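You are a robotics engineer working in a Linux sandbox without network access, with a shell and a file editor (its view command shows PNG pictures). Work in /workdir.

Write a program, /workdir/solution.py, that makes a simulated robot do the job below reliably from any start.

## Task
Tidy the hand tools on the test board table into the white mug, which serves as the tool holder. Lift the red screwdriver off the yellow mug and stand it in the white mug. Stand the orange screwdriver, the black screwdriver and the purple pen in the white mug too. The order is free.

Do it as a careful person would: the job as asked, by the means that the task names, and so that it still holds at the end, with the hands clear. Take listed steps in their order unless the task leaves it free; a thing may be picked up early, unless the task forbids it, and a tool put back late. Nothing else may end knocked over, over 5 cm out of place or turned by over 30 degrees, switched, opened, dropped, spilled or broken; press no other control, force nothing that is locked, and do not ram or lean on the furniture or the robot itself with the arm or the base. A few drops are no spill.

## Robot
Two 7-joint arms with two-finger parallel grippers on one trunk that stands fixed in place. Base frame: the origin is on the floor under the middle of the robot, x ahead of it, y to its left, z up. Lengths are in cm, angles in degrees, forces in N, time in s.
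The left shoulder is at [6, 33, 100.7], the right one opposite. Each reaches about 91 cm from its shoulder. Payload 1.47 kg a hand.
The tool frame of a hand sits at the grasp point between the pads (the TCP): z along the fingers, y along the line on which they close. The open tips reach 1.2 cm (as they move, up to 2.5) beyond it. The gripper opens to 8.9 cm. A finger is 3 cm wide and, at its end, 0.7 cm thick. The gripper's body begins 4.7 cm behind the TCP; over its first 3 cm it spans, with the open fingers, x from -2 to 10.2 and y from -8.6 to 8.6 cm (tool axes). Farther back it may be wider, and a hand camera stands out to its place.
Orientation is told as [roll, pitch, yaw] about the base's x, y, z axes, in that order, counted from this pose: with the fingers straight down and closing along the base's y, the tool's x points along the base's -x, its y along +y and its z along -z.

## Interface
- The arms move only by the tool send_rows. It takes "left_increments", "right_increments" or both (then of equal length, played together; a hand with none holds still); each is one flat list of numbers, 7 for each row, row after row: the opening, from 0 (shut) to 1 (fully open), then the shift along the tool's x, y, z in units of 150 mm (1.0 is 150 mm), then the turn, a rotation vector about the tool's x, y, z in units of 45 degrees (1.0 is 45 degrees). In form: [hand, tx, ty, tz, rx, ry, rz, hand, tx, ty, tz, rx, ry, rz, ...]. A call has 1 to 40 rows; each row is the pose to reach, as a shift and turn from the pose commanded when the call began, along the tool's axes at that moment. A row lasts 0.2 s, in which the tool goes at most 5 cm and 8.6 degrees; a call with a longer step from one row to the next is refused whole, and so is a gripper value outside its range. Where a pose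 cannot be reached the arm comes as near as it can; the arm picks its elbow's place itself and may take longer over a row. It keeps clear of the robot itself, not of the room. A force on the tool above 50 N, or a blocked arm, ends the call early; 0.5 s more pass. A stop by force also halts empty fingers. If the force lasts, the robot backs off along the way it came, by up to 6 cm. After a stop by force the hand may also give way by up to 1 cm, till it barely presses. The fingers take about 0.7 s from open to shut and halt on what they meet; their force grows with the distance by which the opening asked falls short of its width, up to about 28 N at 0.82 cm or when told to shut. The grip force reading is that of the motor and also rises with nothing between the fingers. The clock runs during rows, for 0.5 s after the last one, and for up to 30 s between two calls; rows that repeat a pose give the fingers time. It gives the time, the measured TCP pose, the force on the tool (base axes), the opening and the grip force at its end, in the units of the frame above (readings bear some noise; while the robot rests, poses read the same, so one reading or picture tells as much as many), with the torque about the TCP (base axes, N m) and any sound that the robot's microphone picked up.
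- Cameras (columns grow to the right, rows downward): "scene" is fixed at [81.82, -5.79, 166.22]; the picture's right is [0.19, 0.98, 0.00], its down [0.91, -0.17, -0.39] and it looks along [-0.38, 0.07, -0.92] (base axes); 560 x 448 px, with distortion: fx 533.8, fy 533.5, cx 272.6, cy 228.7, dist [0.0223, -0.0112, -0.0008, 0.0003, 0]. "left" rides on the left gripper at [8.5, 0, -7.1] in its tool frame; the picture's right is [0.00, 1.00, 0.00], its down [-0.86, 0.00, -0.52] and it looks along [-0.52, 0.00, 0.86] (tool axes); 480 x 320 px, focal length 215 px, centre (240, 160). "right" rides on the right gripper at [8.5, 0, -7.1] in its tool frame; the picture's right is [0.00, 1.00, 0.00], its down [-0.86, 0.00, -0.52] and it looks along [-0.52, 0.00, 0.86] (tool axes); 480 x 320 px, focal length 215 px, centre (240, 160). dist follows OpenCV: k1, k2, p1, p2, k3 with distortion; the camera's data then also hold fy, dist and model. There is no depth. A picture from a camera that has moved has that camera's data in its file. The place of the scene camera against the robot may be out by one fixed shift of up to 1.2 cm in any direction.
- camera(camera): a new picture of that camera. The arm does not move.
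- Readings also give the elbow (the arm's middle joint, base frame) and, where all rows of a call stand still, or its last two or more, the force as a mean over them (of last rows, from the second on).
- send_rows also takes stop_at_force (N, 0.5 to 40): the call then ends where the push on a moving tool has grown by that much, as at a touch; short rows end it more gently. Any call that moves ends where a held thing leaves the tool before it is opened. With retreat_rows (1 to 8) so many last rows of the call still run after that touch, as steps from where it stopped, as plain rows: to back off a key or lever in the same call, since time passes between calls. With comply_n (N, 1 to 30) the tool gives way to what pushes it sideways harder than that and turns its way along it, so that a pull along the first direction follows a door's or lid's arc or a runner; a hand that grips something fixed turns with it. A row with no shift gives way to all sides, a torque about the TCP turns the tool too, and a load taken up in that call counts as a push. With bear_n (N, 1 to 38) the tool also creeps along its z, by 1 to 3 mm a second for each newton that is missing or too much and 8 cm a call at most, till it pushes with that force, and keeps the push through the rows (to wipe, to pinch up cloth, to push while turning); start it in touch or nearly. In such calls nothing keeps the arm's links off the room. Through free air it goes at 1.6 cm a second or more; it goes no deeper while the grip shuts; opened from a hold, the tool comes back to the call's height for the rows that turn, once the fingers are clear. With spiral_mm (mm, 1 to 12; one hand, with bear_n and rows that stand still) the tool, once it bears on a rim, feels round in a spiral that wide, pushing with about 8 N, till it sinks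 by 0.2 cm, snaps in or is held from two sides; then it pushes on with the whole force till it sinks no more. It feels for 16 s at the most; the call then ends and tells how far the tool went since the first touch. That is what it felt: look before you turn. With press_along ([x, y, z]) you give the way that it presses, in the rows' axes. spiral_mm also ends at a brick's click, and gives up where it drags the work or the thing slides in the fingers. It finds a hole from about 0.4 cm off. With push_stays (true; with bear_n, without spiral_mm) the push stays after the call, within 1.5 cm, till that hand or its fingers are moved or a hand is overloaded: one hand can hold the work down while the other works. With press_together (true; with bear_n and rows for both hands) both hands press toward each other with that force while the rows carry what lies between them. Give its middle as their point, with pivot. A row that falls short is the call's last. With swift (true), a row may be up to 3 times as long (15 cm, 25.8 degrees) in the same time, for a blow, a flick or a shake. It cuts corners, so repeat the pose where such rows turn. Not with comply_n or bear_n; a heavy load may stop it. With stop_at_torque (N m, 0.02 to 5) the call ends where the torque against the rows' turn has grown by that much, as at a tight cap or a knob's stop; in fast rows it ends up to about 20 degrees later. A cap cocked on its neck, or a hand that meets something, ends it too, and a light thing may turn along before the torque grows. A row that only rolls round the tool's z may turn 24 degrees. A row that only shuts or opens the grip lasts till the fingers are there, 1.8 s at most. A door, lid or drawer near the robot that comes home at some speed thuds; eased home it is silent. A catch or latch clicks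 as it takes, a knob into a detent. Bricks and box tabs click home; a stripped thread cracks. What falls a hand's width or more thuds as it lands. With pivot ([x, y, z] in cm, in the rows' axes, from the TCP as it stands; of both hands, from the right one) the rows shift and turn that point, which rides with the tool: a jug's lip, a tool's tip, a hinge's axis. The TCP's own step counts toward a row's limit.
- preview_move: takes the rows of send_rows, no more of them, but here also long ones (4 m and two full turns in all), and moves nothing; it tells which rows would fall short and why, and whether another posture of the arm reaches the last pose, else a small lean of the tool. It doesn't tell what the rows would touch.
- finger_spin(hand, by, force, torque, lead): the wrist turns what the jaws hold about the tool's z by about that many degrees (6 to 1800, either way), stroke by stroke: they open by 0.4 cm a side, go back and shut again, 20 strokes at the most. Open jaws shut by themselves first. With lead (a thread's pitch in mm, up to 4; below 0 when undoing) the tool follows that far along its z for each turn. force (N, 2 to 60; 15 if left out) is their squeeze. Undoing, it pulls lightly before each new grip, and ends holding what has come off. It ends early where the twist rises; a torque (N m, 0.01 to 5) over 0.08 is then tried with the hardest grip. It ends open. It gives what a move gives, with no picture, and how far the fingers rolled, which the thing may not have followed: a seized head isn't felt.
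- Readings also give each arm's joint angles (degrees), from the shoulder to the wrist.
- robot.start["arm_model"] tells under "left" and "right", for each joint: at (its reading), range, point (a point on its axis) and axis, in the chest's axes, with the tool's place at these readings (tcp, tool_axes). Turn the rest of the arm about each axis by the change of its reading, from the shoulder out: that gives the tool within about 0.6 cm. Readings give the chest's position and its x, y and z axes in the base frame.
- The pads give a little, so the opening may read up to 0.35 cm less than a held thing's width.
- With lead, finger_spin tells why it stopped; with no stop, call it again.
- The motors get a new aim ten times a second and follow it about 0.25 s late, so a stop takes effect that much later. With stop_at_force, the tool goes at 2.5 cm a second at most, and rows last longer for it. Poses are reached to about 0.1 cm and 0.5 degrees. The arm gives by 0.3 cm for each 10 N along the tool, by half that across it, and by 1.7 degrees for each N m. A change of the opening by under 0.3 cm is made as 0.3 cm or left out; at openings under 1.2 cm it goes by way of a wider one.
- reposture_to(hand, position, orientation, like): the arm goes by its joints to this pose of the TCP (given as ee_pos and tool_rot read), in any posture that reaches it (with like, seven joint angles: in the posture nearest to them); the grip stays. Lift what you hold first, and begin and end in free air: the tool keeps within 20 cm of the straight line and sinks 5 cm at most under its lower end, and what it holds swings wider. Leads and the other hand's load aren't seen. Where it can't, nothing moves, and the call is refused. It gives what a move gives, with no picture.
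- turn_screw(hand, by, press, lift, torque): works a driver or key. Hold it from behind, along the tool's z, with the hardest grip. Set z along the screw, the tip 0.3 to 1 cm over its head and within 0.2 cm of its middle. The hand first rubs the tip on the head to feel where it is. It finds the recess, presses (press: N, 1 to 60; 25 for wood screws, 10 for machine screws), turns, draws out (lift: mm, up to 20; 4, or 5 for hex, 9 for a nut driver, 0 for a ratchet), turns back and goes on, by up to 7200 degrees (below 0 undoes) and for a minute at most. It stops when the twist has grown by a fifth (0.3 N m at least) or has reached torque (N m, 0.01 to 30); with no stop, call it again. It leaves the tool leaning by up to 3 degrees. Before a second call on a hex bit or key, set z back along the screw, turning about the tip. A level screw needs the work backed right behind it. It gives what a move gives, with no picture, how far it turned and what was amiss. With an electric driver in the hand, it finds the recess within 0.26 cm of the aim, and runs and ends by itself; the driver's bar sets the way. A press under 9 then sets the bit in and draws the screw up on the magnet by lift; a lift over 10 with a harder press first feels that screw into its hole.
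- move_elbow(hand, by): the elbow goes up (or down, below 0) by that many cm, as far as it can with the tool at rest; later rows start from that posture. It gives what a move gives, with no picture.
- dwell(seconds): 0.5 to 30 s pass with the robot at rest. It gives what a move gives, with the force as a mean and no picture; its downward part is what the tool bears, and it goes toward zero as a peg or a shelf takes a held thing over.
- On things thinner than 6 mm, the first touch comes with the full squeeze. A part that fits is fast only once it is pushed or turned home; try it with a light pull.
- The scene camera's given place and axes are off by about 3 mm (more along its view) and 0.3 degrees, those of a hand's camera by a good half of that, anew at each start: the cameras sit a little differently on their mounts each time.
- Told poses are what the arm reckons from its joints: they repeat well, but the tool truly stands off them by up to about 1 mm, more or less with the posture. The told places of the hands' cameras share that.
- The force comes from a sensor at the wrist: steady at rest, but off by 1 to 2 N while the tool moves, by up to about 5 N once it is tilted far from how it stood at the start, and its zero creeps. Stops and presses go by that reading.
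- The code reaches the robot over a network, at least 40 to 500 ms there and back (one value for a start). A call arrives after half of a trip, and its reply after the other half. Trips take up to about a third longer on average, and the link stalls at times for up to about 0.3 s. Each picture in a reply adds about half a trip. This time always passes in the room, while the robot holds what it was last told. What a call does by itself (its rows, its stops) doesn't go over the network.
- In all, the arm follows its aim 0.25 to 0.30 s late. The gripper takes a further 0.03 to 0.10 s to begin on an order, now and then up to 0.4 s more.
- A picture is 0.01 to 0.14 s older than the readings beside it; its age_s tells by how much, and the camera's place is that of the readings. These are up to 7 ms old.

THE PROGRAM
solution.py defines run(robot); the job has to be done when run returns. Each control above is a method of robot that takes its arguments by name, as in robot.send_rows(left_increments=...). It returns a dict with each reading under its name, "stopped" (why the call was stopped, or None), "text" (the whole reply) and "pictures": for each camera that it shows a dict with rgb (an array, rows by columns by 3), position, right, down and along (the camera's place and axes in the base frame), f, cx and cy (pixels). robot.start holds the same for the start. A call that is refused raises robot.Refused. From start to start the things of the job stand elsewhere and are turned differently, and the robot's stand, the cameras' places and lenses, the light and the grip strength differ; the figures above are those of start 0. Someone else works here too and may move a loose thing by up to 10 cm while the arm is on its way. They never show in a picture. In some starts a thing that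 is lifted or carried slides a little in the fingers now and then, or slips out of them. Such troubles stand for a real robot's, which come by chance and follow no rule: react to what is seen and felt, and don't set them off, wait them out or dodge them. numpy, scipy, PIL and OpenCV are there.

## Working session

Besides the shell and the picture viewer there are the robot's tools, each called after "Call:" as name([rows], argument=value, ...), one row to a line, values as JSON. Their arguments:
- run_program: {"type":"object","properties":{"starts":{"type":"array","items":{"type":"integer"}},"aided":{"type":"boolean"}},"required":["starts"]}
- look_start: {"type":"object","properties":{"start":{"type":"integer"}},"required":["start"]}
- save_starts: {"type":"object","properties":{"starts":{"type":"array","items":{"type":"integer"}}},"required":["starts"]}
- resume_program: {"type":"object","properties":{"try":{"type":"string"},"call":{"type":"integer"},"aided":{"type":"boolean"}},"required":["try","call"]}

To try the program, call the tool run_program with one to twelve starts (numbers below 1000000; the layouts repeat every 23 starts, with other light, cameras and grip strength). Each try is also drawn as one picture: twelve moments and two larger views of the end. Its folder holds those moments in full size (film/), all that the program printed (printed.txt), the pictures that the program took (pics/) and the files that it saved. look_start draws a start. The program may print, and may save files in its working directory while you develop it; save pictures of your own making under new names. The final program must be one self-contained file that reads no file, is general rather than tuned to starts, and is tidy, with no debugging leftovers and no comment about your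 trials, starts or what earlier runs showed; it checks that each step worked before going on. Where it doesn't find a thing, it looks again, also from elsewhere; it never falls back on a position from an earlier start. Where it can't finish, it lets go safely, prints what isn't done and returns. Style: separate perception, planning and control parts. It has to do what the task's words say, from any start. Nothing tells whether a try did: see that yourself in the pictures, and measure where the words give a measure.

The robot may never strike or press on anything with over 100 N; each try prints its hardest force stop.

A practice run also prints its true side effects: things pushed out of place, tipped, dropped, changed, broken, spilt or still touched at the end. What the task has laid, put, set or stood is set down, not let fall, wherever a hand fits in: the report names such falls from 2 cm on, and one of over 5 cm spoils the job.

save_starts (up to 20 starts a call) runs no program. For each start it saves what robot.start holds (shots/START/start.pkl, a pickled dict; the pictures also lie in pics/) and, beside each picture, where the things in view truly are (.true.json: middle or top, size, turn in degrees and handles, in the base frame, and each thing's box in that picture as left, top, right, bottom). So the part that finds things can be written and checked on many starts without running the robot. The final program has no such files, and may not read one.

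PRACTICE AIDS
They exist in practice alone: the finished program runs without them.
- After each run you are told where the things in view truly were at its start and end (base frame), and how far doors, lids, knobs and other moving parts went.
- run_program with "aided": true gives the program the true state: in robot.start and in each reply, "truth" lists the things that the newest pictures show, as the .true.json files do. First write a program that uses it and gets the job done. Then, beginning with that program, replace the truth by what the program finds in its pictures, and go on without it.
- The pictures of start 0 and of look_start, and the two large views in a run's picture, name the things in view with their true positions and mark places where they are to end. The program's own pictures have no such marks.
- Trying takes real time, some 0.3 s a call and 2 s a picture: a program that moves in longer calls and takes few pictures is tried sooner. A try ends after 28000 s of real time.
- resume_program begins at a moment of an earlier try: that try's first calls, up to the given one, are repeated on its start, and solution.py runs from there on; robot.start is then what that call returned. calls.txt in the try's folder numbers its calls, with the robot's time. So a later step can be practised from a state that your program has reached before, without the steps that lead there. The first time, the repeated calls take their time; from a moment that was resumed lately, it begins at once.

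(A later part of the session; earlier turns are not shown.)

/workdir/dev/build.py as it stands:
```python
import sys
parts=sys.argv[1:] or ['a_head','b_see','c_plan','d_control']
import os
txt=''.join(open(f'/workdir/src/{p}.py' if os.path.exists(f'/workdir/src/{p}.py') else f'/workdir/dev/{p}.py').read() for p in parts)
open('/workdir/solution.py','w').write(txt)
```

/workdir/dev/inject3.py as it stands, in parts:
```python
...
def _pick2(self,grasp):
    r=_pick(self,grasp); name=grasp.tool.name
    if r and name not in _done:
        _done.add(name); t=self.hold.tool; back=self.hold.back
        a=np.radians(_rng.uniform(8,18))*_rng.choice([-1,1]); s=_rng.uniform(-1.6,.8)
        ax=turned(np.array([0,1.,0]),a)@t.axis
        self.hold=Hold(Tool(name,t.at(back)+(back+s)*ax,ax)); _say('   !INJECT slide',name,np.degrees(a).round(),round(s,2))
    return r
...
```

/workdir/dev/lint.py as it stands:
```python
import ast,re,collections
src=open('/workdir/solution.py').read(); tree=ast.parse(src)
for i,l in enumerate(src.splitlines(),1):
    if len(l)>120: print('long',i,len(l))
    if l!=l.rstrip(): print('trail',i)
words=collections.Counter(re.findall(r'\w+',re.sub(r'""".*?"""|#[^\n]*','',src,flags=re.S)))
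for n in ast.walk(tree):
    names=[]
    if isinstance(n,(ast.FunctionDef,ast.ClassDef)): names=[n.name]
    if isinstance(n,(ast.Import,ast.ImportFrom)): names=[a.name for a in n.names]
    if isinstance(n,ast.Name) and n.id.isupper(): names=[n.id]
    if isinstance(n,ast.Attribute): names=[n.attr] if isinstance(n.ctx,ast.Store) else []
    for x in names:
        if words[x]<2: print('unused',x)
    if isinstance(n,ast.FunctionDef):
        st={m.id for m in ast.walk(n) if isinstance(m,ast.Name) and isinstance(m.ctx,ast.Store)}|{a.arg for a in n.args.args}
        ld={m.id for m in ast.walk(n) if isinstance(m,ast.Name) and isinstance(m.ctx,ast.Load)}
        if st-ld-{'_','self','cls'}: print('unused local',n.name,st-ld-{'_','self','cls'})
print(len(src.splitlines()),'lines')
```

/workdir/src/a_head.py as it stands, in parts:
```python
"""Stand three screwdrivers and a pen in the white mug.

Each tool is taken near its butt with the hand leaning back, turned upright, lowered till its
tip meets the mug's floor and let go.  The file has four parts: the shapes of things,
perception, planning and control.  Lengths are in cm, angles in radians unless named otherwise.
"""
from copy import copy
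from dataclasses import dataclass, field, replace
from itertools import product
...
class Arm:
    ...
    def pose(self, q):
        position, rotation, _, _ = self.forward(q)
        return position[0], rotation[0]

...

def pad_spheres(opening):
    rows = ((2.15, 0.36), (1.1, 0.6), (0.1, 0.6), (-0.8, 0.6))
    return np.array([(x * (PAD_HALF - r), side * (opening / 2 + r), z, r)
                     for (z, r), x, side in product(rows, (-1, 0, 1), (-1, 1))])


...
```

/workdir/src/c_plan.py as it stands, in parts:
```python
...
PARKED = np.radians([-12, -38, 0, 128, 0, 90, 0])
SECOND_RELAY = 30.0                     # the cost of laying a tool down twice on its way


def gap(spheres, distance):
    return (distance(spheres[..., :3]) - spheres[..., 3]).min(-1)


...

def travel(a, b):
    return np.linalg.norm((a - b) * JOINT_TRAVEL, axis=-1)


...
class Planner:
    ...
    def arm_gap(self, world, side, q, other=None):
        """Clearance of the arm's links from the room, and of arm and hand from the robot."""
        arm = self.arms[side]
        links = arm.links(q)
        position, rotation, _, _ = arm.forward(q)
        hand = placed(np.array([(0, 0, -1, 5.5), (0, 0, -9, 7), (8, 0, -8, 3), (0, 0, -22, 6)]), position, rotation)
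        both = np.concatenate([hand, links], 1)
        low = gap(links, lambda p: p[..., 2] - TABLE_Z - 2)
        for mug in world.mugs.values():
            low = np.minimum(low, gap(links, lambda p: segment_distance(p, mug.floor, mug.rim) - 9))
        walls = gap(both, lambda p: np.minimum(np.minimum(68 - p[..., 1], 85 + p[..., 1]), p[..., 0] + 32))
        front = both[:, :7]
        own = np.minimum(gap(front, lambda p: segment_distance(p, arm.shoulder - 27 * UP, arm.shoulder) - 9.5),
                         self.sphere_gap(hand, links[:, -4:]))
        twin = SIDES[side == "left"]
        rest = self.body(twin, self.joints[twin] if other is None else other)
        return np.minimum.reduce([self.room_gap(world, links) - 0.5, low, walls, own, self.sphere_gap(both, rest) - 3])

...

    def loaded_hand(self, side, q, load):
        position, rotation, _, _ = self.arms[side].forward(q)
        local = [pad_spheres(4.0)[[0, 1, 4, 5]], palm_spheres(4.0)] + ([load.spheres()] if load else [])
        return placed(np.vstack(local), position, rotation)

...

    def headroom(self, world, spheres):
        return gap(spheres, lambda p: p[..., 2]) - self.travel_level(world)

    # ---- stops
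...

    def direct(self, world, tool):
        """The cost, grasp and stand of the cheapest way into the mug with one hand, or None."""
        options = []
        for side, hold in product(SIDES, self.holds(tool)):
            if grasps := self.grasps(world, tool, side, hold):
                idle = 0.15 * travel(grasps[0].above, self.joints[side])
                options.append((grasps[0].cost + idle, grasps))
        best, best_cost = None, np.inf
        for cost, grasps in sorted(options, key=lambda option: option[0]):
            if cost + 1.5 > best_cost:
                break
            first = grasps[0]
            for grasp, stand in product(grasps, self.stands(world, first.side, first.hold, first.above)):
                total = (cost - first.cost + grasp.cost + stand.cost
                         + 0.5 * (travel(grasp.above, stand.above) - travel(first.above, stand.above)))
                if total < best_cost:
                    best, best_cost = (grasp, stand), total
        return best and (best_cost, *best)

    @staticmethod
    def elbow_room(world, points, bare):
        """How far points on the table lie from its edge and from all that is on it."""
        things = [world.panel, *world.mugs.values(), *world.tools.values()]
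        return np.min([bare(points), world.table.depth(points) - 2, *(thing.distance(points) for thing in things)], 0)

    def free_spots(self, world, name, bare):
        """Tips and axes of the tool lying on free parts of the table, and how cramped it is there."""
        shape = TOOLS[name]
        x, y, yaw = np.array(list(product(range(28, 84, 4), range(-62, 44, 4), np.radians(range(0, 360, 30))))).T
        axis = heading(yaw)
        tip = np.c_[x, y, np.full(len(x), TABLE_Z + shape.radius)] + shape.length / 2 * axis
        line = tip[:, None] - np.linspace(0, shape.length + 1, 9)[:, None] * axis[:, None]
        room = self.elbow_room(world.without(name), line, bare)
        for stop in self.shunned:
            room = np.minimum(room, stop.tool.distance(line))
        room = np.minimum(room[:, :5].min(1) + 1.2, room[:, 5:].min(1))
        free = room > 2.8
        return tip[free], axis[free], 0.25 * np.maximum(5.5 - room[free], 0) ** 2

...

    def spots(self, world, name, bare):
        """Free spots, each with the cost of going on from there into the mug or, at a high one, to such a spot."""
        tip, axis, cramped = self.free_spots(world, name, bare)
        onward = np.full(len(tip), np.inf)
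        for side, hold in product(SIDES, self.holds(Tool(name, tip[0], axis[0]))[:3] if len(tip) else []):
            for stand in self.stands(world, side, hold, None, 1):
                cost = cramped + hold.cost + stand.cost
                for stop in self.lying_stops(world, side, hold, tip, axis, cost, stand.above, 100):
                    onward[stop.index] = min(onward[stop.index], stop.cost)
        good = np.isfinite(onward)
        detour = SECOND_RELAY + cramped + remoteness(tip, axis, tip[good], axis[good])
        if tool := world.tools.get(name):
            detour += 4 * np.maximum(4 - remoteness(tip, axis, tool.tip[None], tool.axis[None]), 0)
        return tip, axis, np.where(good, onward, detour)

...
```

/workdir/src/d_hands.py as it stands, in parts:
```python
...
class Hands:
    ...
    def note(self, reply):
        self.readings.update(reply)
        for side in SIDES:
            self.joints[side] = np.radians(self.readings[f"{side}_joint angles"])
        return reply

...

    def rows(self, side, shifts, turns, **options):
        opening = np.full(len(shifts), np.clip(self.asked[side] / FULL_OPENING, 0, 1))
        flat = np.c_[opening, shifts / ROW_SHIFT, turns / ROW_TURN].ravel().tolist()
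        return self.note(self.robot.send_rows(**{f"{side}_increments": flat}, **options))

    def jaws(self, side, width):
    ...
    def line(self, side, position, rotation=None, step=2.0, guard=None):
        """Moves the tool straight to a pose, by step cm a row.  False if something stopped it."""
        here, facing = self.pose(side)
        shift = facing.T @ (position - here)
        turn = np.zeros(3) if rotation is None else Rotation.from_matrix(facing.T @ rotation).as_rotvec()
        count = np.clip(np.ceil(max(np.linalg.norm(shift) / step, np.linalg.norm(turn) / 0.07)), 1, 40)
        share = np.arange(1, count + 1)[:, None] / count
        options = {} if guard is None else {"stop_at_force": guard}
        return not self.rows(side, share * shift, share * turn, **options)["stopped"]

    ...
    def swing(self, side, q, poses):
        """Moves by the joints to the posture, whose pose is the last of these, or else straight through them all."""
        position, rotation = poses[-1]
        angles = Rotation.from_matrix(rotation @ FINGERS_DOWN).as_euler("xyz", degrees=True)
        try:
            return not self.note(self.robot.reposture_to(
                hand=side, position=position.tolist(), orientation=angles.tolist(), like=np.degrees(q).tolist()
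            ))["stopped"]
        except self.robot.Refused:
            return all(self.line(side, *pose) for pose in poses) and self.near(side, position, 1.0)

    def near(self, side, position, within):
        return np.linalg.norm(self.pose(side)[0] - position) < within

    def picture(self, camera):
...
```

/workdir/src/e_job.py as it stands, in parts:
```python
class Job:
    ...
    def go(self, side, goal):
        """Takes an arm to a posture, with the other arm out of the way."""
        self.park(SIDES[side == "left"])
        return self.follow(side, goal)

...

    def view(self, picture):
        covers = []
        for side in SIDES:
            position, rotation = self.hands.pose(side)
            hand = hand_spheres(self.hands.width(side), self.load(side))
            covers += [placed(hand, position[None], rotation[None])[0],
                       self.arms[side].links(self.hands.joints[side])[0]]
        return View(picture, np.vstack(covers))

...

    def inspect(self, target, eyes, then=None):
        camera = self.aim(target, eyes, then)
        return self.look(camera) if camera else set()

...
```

Call:
run_program(starts=[0,2,9,19,22,15])

```text
start 0: the program ran to its end; ended at 337 s after 168 calls; force stops 0; side effects: none; picture: runs/016_start0/film.png
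truly, at the start (base frame, cm): terminal screwdriver middle [55.2, 7.2, 82.7], turned 45.0 degrees; mug middle [76.5, 6.7, 78.5], turned -165.0 degrees; terminal screwdriver middle [62.6, -0.4, 73.9], turned 45.0 degrees; terminal screwdriver middle [66.1, -5.3, 73.9], turned 45.0 degrees; pen middle [70.8, -8.4, 73.4], turned 45.0 degrees; door entry panel middle [51.1, 24.5, 86.6], turned -43.0 degrees; mug middle [53.8, 8.5, 77.6], turned 135.0 degrees
truly, at the end (base frame, cm): terminal screwdriver middle [77.9, 9.0, 80.2], turned 31.0 degrees; mug middle [77.5, 7.0, 78.5], turned -158.0 degrees; terminal screwdriver middle [79.4, 8.1, 80.0], turned -136.0 degrees; terminal screwdriver middle [79.0, 6.1, 80.2], turned 8.0 degrees; pen middle [80.2, 6.9, 80.0], turned 27.0 degrees; door entry panel middle [51.1, 24.5, 86.6], turned -43.0 degrees
truly, parts that move: system test board six key slides from 0 (shut) to 2 (open) mm: -0 at the start, -0 to -0 on the way, -0 at the end; system test board three key slides from 0 (shut) to 2 (open) mm: -0 at the start, -0 to -0 on the way, -0 at the end; system test board nine key slides from 0 (shut) to 2 (open) mm: -0 at the start, -0 to -0 on the way, -0 at the end; system test board hash key slides from 0 (shut) to 2 (open) mm: -0 at the start, -0 to -0 on the way, -0 at the end; system test board five key slides from 0 (shut) to 2 (open) mm: -0 at the start, -0 to -0 on the way, -0 at the end; system test board eight key slides from 0 (shut) to 2 (open) mm: -0 at the start, -0 to -0 on the way, -0 at the end; system test board zero key slides from 0 (shut) to 2 (open) mm: -0 at the start, -0 to -0 on the way, -0 at the end; system test board seven key slides from 0 (shut) to 2 (open) mm: -0 at the start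, -0 to -0 on the way, -0 at the end
left over [] calls 168 real 577 flags 4

start 2: the program ran to its end; ended at 491 s after 206 calls; force stops 0; side effects: none; picture: runs/016_start2/film.png
truly, at the start (base frame, cm): terminal screwdriver middle [39.1, -25.1, 82.7], turned 0.0 degrees; mug middle [55.3, -28.7, 78.5], turned 97.0 degrees; terminal screwdriver middle [39.0, -35.7, 73.9], turned 0.0 degrees; terminal screwdriver middle [41.1, -41.3, 73.9], turned -164.0 degrees; pen middle [42.0, -52.1, 73.4], turned -52.0 degrees; door entry panel middle [48.5, -10.0, 86.6], turned -88.0 degrees; mug middle [39.0, -23.2, 77.6], turned 90.0 degrees; circuit board middle [53.2, -53.8, 73.6], turned 82.0 degrees; antistatic bag middle [68.5, -8.4, 73.8]
truly, at the end (base frame, cm): terminal screwdriver middle [54.5, -30.8, 80.0], turned -52.0 degrees; mug middle [55.3, -28.7, 78.5], turned 95.0 degrees; terminal screwdriver middle [55.3, -32.5, 80.3], turned 163.0 degrees; terminal screwdriver middle [56.8, -30.0, 80.3], turned -95.0 degrees; pen middle [55.6, -29.8, 80.0], turned 67.0 degrees; mug middle [39.0, -23.2, 77.6], turned 90.0 degrees; door entry panel middle [48.5, -10.0, 86.6], turned -88.0 degrees; circuit board middle [53.2, -53.8, 73.6], turned 82.0 degrees
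truly, parts that move: system test board three key slides from 0 (shut) to 2 (open) mm: -0 at the start, -0 to -0 on the way, -0 at the end; system test board six key slides from 0 (shut) to 2 (open) mm: -0 at the start, -0 to -0 on the way, -0 at the end; system test board two key slides from 0 (shut) to 2 (open) mm: -0 at the start, -0 to -0 on the way, -0 at the end; system test board nine key slides from 0 (shut) to 2 (open) mm: -0 at the start, -0 to -0 on the way, -0 at the end; system test board five key slides from 0 (shut) to 2 (open) mm: -0 at the start, -0 to -0 on the way, -0 at the end; system test board one key slides from 0 (shut) to 2 (open) mm: -0 at the start, -0 to -0 on the way, -0 at the end; system test board four key slides from 0 (shut) to 2 (open) mm: -0 at the start, -0 to -0 on the way, -0 at the end; system test board eight key slides from 0 (shut) to 2 (open) mm: -0 at the start, -0 to -0 on the way, -0 at the end
left over [] calls 206 real 823 flags 4

start 9: the program ran to its end; ended at 574 s after 264 calls; force stops 0; side effects: none; picture: runs/016_start9/film.png
truly, at the start (base frame, cm): terminal screwdriver middle [46.0, 16.4, 82.7], turned 45.0 degrees; mug middle [67.4, 15.9, 78.5], turned -165.0 degrees; terminal screwdriver middle [57.8, 23.0, 73.9], turned -144.0 degrees; terminal screwdriver middle [52.8, 6.1, 73.9], turned -137.0 degrees; pen middle [67.7, -3.3, 73.4], turned -136.0 degrees; door entry panel middle [41.9, 33.7, 86.6], turned -43.0 degrees; mug middle [44.6, 17.7, 77.6], turned 135.0 degrees
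truly, at the end (base frame, cm): terminal screwdriver middle [68.9, 15.5, 80.1], turned 11.0 degrees; mug middle [67.4, 15.9, 78.5], turned -165.0 degrees; terminal screwdriver middle [70.2, 16.6, 80.1], turned 125.0 degrees; terminal screwdriver middle [68.8, 17.6, 80.1], turned -141.0 degrees; pen middle [68.5, 18.9, 80.3], turned -124.0 degrees; door entry panel middle [41.9, 33.7, 86.6], turned -43.0 degrees; mug middle [44.6, 17.7, 77.6], turned 135.0 degrees; antistatic bag middle [57.9, 46.0, 73.8]
truly, parts that move: system test board six key slides from 0 (shut) to 2 (open) mm: -0 at the start, -0 to -0 on the way, -0 at the end; system test board five key slides from 0 (shut) to 2 (open) mm: -0 at the start, -0 to -0 on the way, -0 at the end; system test board two key slides from 0 (shut) to 2 (open) mm: -0 at the start, -0 to -0 on the way, -0 at the end; system test board nine key slides from 0 (shut) to 2 (open) mm: -0 at the start, -0 to -0 on the way, -0 at the end; system test board eight key slides from 0 (shut) to 2 (open) mm: -0 at the start, -0 to -0 on the way, -0 at the end; system test board four key slides from 0 (shut) to 2 (open) mm: -0 at the start, -0 to -0 on the way, -0 at the end; system test board hash key slides from 0 (shut) to 2 (open) mm: -0 at the start, -0 to -0 on the way, -0 at the end; system test board one key slides from 0 (shut) to 2 (open) mm: -0 at the start, -0 to -0 on the way, -0 at the end
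left over [] calls 264 real 956 flags 4

start 19: the program ran to its end; ended at 429 s after 216 calls; force stops 0; side effects: none; picture: runs/016_start19/film.png
truly, at the start (base frame, cm): terminal screwdriver middle [44.3, -23.9, 82.7], turned 0.0 degrees; mug middle [61.3, -35.8, 78.5], turned -109.0 degrees; terminal screwdriver middle [45.8, -35.5, 73.9], turned -8.0 degrees; terminal screwdriver middle [34.3, -25.9, 73.9], turned 89.0 degrees; pen middle [44.3, -46.0, 73.4], turned 0.0 degrees; door entry panel middle [53.7, -8.8, 86.6], turned -88.0 degrees; mug middle [44.2, -22.0, 77.6], turned 90.0 degrees; system test board one key middle [80.8, -15.0, 92.2], slid to -0.0 (shut 0.0, open 0.2); circuit board middle [58.4, -52.6, 73.6], turned 81.0 degrees; antistatic bag middle [68.5, -3.4, 73.8]; system test board four key middle [80.3, -15.0, 88.8], slid to -0.0 (shut 0.0, open 0.2); system test board two key middle [80.8, -19.2, 92.2], slid to -0.0 (shut 0.0, open 0.2); system test board seven key middle [79.8, -15.0, 85.5], slid to -0.0 (shut 0.0, open 0.2); system test board five key middle [80.3, -19.2, 88.8], slid to -0.0 (shut 0.0, open 0.2); system test board three key middle [80.8, -23.4, 92.2], slid to -0.0 (shut 0.0, open 0.2); system test board eight key middle [79.8, -19.2, 85.5], slid to -0.0 (shut 0.0, open 0.2)
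truly, at the end (base frame, cm): terminal screwdriver middle [62.8, -32.9, 80.1], turned -68.0 degrees; mug middle [61.4, -35.5, 78.5], turned -108.0 degrees; terminal screwdriver middle [63.9, -34.2, 80.3], turned -117.0 degrees; terminal screwdriver middle [61.1, -34.7, 80.1], turned 118.0 degrees; pen middle [60.4, -33.5, 79.8], turned 41.0 degrees; mug middle [44.2, -22.0, 77.6], turned 90.0 degrees; door entry panel middle [53.7, -8.8, 86.6], turned -88.0 degrees
truly, parts that move: system test board one key slides from 0 (shut) to 2 (open) mm: -0 at the start, -0 to -0 on the way, -0 at the end; system test board four key slides from 0 (shut) to 2 (open) mm: -0 at the start, -0 to -0 on the way, -0 at the end; system test board two key slides from 0 (shut) to 2 (open) mm: -0 at the start, -0 to -0 on the way, -0 at the end; system test board seven key slides from 0 (shut) to 2 (open) mm: -0 at the start, -0 to -0 on the way, -0 at the end; system test board five key slides from 0 (shut) to 2 (open) mm: -0 at the start, -0 to -0 on the way, -0 at the end; system test board three key slides from 0 (shut) to 2 (open) mm: -0 at the start, -0 to -0 on the way, -0 at the end; system test board eight key slides from 0 (shut) to 2 (open) mm: -0 at the start, -0 to -0 on the way, -0 at the end; system test board six key slides from 0 (shut) to 2 (open) mm: -0 at the start, -0 to -0 on the way, -0 at the end
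left over [] calls 216 real 727 flags 4

start 22: the program ran to its end; ended at 292 s after 152 calls; force stops 0; side effects: none; picture: runs/016_start22/film.png
truly, at the start (base frame, cm): terminal screwdriver middle [41.9, -28.9, 82.7], turned 0.0 degrees; mug middle [64.8, -21.0, 78.5], turned -7.0 degrees; terminal screwdriver middle [63.2, -42.4, 73.9], turned 98.0 degrees; terminal screwdriver middle [38.5, -50.9, 73.9], turned 52.0 degrees; pen middle [53.5, -37.3, 73.4], turned 94.0 degrees; door entry panel middle [51.3, -13.8, 86.6], turned -88.0 degrees; circuit board middle [56.0, -57.6, 73.6], turned 82.0 degrees; mug middle [41.8, -27.0, 77.6], turned 90.0 degrees; relay middle [69.0, -47.7, 74.7], turned 10.0 degrees
truly, at the end (base frame, cm): terminal screwdriver middle [62.2, -21.1, 80.0], turned 84.0 degrees; mug middle [64.9, -21.0, 78.5], turned -7.0 degrees; terminal screwdriver middle [61.9, -19.3, 80.2], turned 22.0 degrees; terminal screwdriver middle [63.6, -20.0, 80.0], turned -65.0 degrees; pen middle [65.4, -19.2, 80.1], turned 132.0 degrees; mug middle [41.8, -27.0, 77.6], turned 90.0 degrees; door entry panel middle [51.3, -13.8, 86.6], turned -88.0 degrees
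truly, parts that move: system test board three key slides from 0 (shut) to 2 (open) mm: -0 at the start, -0 to -0 on the way, -0 at the end; system test board six key slides from 0 (shut) to 2 (open) mm: -0 at the start, -0 to -0 on the way, -0 at the end; system test board nine key slides from 0 (shut) to 2 (open) mm: -0 at the start, -0 to -0 on the way, -0 at the end; system test board two key slides from 0 (shut) to 2 (open) mm: -0 at the start, -0 to -0 on the way, -0 at the end; system test board five key slides from 0 (shut) to 2 (open) mm: -0 at the start, -0 to -0 on the way, -0 at the end; system test board hash key slides from 0 (shut) to 2 (open) mm: -0 at the start, -0 to -0 on the way, -0 at the end; system test board eight key slides from 0 (shut) to 2 (open) mm: -0 at the start, -0 to -0 on the way, -0 at the end; system test board zero key slides from 0 (shut) to 2 (open) mm: -0 at the start, -0 to -0 on the way, -0 at the end
left over [] calls 152 real 504 flags 4

start 15: the program ran to its end; ended at 397 s after 217 calls; force stops 0; side effects: none; picture: runs/016_start15/film.png
truly, at the start (base frame, cm): terminal screwdriver middle [57.3, 6.1, 82.7], turned 0.0 degrees; mug middle [81.0, 5.7, 78.5], turned -100.0 degrees; terminal screwdriver middle [69.2, -0.7, 73.9], turned 83.0 degrees; terminal screwdriver middle [44.5, -8.9, 73.9], turned 86.0 degrees; pen middle [57.5, -19.2, 73.4], turned 168.0 degrees; door entry panel middle [66.7, 21.2, 86.6], turned -88.0 degrees; mug middle [57.2, 8.0, 77.6], turned 90.0 degrees
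truly, at the end (base frame, cm): terminal screwdriver middle [80.6, 8.3, 80.1], turned -117.0 degrees; mug middle [80.9, 5.6, 78.5], turned -103.0 degrees; terminal screwdriver middle [81.6, 6.9, 80.0], turned 72.0 degrees; terminal screwdriver middle [83.0, 7.4, 80.8], turned 39.0 degrees; pen middle [78.7, 7.3, 80.2], turned -86.0 degrees; door entry panel middle [66.7, 21.2, 86.6], turned -88.0 degrees
truly, parts that move: system test board six key slides from 0 (shut) to 2 (open) mm: -0 at the start, -0 to -0 on the way, -0 at the end; system test board three key slides from 0 (shut) to 2 (open) mm: -0 at the start, -0 to -0 on the way, -0 at the end; system test board nine key slides from 0 (shut) to 2 (open) mm: -0 at the start, -0 to -0 on the way, -0 at the end; system test board five key slides from 0 (shut) to 2 (open) mm: -0 at the start, -0 to -0 on the way, -0 at the end; system test board two key slides from 0 (shut) to 2 (open) mm: -0 at the start, -0 to -0 on the way, -0 at the end; system test board eight key slides from 0 (shut) to 2 (open) mm: -0 at the start, -0 to -0 on the way, -0 at the end; system test board hash key slides from 0 (shut) to 2 (open) mm: -0 at the start, -0 to -0 on the way, -0 at the end; system test board zero key slides from 0 (shut) to 2 (open) mm: -0 at the start, -0 to -0 on the way, -0 at the end
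left over [] calls 217 real 683 flags 5
```

```bash
cd /workdir/dev; for s in 0 2 9 19 22 15; do ./tr.sh 016_start$s | sed -E 's/(ap|se|fe|st|in)S?\{[a-z]*\}#[0-9]+ //g' | tr '\n' ' ' | sed 's/  */ /g; s/!INJECT slide/\n/g'; echo; done
```

```text
== 016_start0 [5] red l b35 c0.8+1.8 Tfree0.01 
 red 11.0 -0.01 w1.79 T0.23 insert [41] orange l b35 c1.1+1.9 T-0.09 
 orange -18.0 -0.79 w1.79 T-0.25 insert [75] black r b35 c0.9+3.7 T-0.12 
 black 12.0 -1.58 w1.79 T1.98 insert FAIL T1.96 insert FAIL T1.68 insert [135] purple r b35 c0.8+4.2 T-0.11 
 purple 14.0 0.66 w0.72 T-0.17 insert S{boprwy}#37 
== 016_start2 [4] red r b0 c4.0+1.8 Tfree-0.03 
 red 14.0 -0.69 w1.78 T-0.08 lay_down [33] red r b35 c0.8+0.9 T-0.12 w1.66 T0.5 insert [60] orange r b-14 c3.4+5.2 RELAY T-0.11 
 orange -14.0 -1.22 w1.66 T0.27 lay_down [84] orange r b45 c1.0+1.2 T-0.11 w1.66 T0.12 insert [112] black r b166 c2.9+5.5 RELAY T-0.12 
 black -17.0 -0.86 w1.78 T-0.05 lay_down [136] black r b45 c1.0+2.1 T-0.11 w1.66 T0.17 insert [171] purple r b35 c3.6+5.1 T-0.09 
 purple 13.0 0.65 w0.85 T-0.08 insert S{oprwy}#41 
== 016_start9 [5] red l b35 c1.1+1.3 Tfree-0.03 
 red 15.0 -1.59 w1.81 T1.8 insert FAIL T2.11 insert FAIL T1.83 insert FAIL T1.83 insert FAIL T0.37 lay_down [81] red l b35 c1.0+1.6 T-0.09 w1.67 T0.16 insert [110] orange l b25 c1.6+2.3 T-0.12 
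 orange -10.0 -0.68 w1.81 T0.4 insert [143] black l b-160 c2.6+5.4 RELAY T-0.12 
 black 16.0 -1.44 w1.81 T-0.01 lay_down [166] black l b45 c1.6+3.7 T-0.1 w1.67 T0.05 insert [199] purple r b-160 c2.5+7.4 RELAY T-0.06 
 purple -18.0 -0.19 w0.84 T0.04 lay_down [226] purple r b45 c1.0+5.3 T-0.05 w0.84 T-0.13 insert S{boprwy}#53 
== 016_start19 [5] red r b12 c2.7+1.9 Tfree0.02 
 red 15.0 -0.71 w1.81 T2.39 lay_down [36] red r b35 c1.3+1.3 T-0.13 w1.67 T0.13 insert [66] orange r b12 c3.6+3.0 T-0.14 
 orange -17.0 -0.12 w1.81 insert FAIL insert FAIL insert FAIL T-0.63 insert [118] black r b45 c1.6+3.0 T-0.11 
 black 15.0 0.34 w1.81 insert FAIL T-0.03 insert [158] purple r b-14 c2.9+4.9 RELAY T-0.08 
 purple -15.0 -1.2 w0.84 T0. lay_down [180] purple r b45 c1.3+1.8 T-0.09 w0.84 T-0.75 insert S{boprwy}#43 
== 016_start22 [5] red r b12 c3.3+1.6 Tfree0.03 
 red 11.0 0.5 w1.79 T-0.08 insert [41] orange r b35 c1.2+1.5 T-0.11 
 orange 9.0 -0.41 w1.79 T0.71 insert [74] black r b45 c1.4+2.6 T-0.09 
 black -16.0 -1.44 w1.79 T0.48 insert [107] purple r b45 c0.9+2.3 T-0.08 
 purple 14.0 -1.43 w0.86 T1.77 insert FAIL T1.6 insert S{boprwy}#32 
== 016_start15 RED>99.0 [11] red l b25 c1.2+2.0 Tfree-0.02 
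 red -15.0 -0.57 w1.79 T-0.07 insert [42] orange r b25 c1.2+3.0 T-0.11 
 orange 11.0 -0.7 w1.79 T1.07 insert [76] black r b45 c1.3+4.9 T-0.13 
 black 9.0 -0.16 w1.79 T0.62 insert [116] purple r b180 c2.4+9.2 T-0.07 
 purple 17.0 -0.46 w0.85 insert FAIL !DEV right [ 6. 55. 18. 75. -50. -32. 27.] [-15. 0. 28. 5. -1. 9. -21.] insert FAIL T0.31 lay_down [165] purple r b45 c1.1+8.5 T-0.09 w0.85 T2.17 insert FAIL T-0.23 insert S{y}#47 
```

```bash
cd /workdir; python - <<'P'
p='src/c_plan.py'; s=open(p).read()
s=s.replace('''SECOND_RELAY = 30.0 ''','''ROOM_LOW, ROOM_HIGH = np.array([-32, -85]), np.array([200, 68])         # x and y between which the arms stay
SECOND_RELAY = 30.0 ''')
s=s.replace('''gap(both, lambda p: np.minimum(np.minimum(68 - p[..., 1], 85 + p[..., 1]), p[..., 0] + 32))''',
 '''gap(both, lambda p: np.minimum(p[..., :2] - ROOM_LOW, ROOM_HIGH - p[..., :2]).min(-1))''')
s=s.replace('''def gap(spheres, distance):
''','''def gap(spheres, distance):
    """The least clearance of each set of spheres from a body, given by its distance function."""
''')
s=s.replace('''def travel(a, b):
''','''def travel(a, b):
    """How far apart postures are."""
''')
s=s.replace('''    def headroom(self, world, spheres):
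''','''    def headroom(self, world, spheres):
        """How far the spheres are above the level of travel."""
''')
s=s.replace('''    def loaded_hand(self, side, q, load):
''','''    def loaded_hand(self, side, q, load):
        """Spheres over the hand and what it carries, in each posture."""
''')
s=s.replace('''    def spots(self, world, name, bare):
        """Free spots, each with the cost of going on from there into the mug or, at a high one, to such a spot."""''',
'''    def spots(self, world, name, bare):
        """Free spots, each with the cost of going on from there into the mug, if need be by way of another."""''')
s=s.replace('''        if tool := world.tools.get(name):
            detour +=''','''        if tool := world.tools.get(name):               # nothing is gained by putting it back as it lay
            detour +=''')
s=s.replace("def elbow_room(","def table_room(").replace("self.elbow_room(","self.table_room(")
s=s.replace('''    def direct(self, world, tool):''','''    # ---- errands

    def direct(self, world, tool):''')
open(p,'w').write(s)

p='src/d_hands.py'; s=open(p).read()
s=s.replace('''    def rows(self, side, shifts, turns, **options):
        opening''','''    def rows(self, side, shifts, turns, **options):
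        """Plays rows of shifts and turns.  False if they were stopped or refused."""
        opening''')
s=s.replace('''        return self.note(self.robot.send_rows(**{f"{side}_increments": flat}, **options))
''','''        try:
            return not self.note(self.robot.send_rows(**{f"{side}_increments": flat}, **options))["stopped"]
        except self.robot.Refused:
            return False
''')
s=s.replace('''        return not self.rows(side, share * shift, share * turn, **options)["stopped"]''','''        return self.rows(side, share * shift, share * turn, **options)''')
s=s.replace('''            return all(self.line(side, *pose) for pose in poses) and self.near(side, position, 1.0)

    def near(self, side, position, within):
        return np.linalg.norm(self.pose(side)[0] - position) < within
''','''            return all(self.line(side, *pose) for pose in poses) and np.linalg.norm(self.pose(side)[0] - position) < 1
''')
open(p,'w').write(s)

p='src/a_head.py'; s=open(p).read()
s=s.replace(s[:s.index('from copy import copy')],'''"""Stand three screwdrivers and a pen in the white mug.

Each tool is taken near its butt with the hand leaning back, turned upright, lowered till its
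tip meets the mug's floor and let go.  One that cannot be taken so is first laid down on a
better spot.  After the shapes of the things and of the robot, the file has three parts:
perception, planning and control.  Lengths are in cm, angles in radians.
"""
''')
s=s.replace('''def pad_spheres(opening):
''','''def pad_spheres(opening):
    """Spheres of the tool frame that cover the two pads."""
''')
open(p,'w').write(s)

p='src/e_job.py'; s=open(p).read()
s=s.replace('''    def view(self, picture):
''','''    def view(self, picture):
        """A picture with the robot and its load blanked out."""
''')
s=s.replace('''    def inspect(self, target, eyes, then=None):
''','''    def inspect(self, target, eyes, then=None):
        """Names what a hand's camera shows when it is pointed at the target."""
''')
open(p,'w').write(s)
P
cd dev; python build.py a_head b_see c_plan d_hands e_job; python lint.py; grep -n '#' ../solution.py | grep -v '# ====' | sed 's/.*# //' | tr '\n' '|' | cut -c1-3500; echo; sed -n '/^class Hands/,/^class Job/p' ../solution.py | sed -n '24,66p'; md5sum ../solution.py
```

```text
unused numpy
1694 lines
Shapes of things|from the front edge to the foot of the test board|of the handle or barrel|places and radii along the coloured part|places on the bare metal|places to take it when the butt is hemmed in, and their costs|places on a black end cap|radius of the metal|how far the handle stands out|from the butt to the tip|bearing of the handle, if it was seen|level unit vector from the front edge to the test board|Shape of the robot|end and half width of a nearly shut pad in the tool frame|the arms count their turns mirrored|Perception|every picture is balanced so that the table has this colour|of the map of the table top|---- furniture|---- mugs|---- tools|a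 pen's point may look as dark as its cap, but is not as blunt|the mug's floor is as dark as this handle|---- keeping track|the evidence so far for each bearing|how wooden each cell of the table top looked when last seen|Planning|of the small parts that lie about|above the mugs and all that stands in them|above the panel too, while that is not found|x and y between which the arms stay|the cost of laying a tool down twice on its way|by how much the shutting jaws turn a tool that lies askew between them|which of the poses on offer it is|each arm's present posture|stops at which something went wrong|---- clearance|---- stops|---- errands|nothing is gained by putting it back as it lay|---- viewpoints and routes|Control|the pose from which orientations count|the units of a row|forces in N|for each tool|how far the scene camera's places may be out|the hand that has a tool, and how|---- moving|---- looking|---- handling|it was moved, or is hidden from here|wide open fingers are too short to feel the table|else the tip may be on the table|a tool that droops in the fingers turns level again|perhaps it looks different from another side|

    def rows(self, side, shifts, turns, **options):
        """Plays rows of shifts and turns.  False if they were stopped or refused."""
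        opening = np.full(len(shifts), np.clip(self.asked[side] / FULL_OPENING, 0, 1))
        flat = np.c_[opening, shifts / ROW_SHIFT, turns / ROW_TURN].ravel().tolist()
        try:
            return not self.note(self.robot.send_rows(**{f"{side}_increments": flat}, **options))["stopped"]
        except self.robot.Refused:
            return False

    def jaws(self, side, width):
        self.asked[side] = width
        self.rows(side, np.zeros((3, 3)), np.zeros((3, 3)))

    def line(self, side, position, rotation=None, step=2.0, guard=None):
        """Moves the tool straight to a pose, by step cm a row.  False if something stopped it."""
        here, facing = self.pose(side)
        shift = facing.T @ (position - here)
        turn = np.zeros(3) if rotation is None else Rotation.from_matrix(facing.T @ rotation).as_rotvec()
        count = np.clip(np.ceil(max(np.linalg.norm(shift) / step, np.linalg.norm(turn) / 0.07)), 1, 40)
        share = np.arange(1, count + 1)[:, None] / count
        options = {} if guard is None else {"stop_at_force": guard}
        return self.rows(side, share * shift, share * turn, **options)

    def shift(self, side, by, **options):
        return self.line(side, self.pose(side)[0] + by, **options)

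    def swing(self, side, q, poses):
        """Moves by the joints to the posture, whose pose is the last of these, or else straight through them all."""
        position, rotation = poses[-1]
        angles = Rotation.from_matrix(rotation @ FINGERS_DOWN).as_euler("xyz", degrees=True)
        try:
            return not self.note(self.robot.reposture_to(
                hand=side, position=position.tolist(), orientation=angles.tolist(), like=np.degrees(q).tolist()
            ))["stopped"]
        except self.robot.Refused:
            return all(self.line(side, *pose) for pose in poses) and np.linalg.norm(self.pose(side)[0] - position) < 1

    def picture(self, camera):
        return self.robot.camera(camera=camera)["pictures"][camera]


class Job:
5e1027c394dccf9a9da50a5169e81294  ../solution.py
```

Call:
run_program(starts=[1,5,7,20])

```text
start 1: the simulator could not run this start; take another

start 5: the simulator could not run this start; take another

start 7: the simulator could not run this start; take another

start 20: the simulator could not run this start; take another
```

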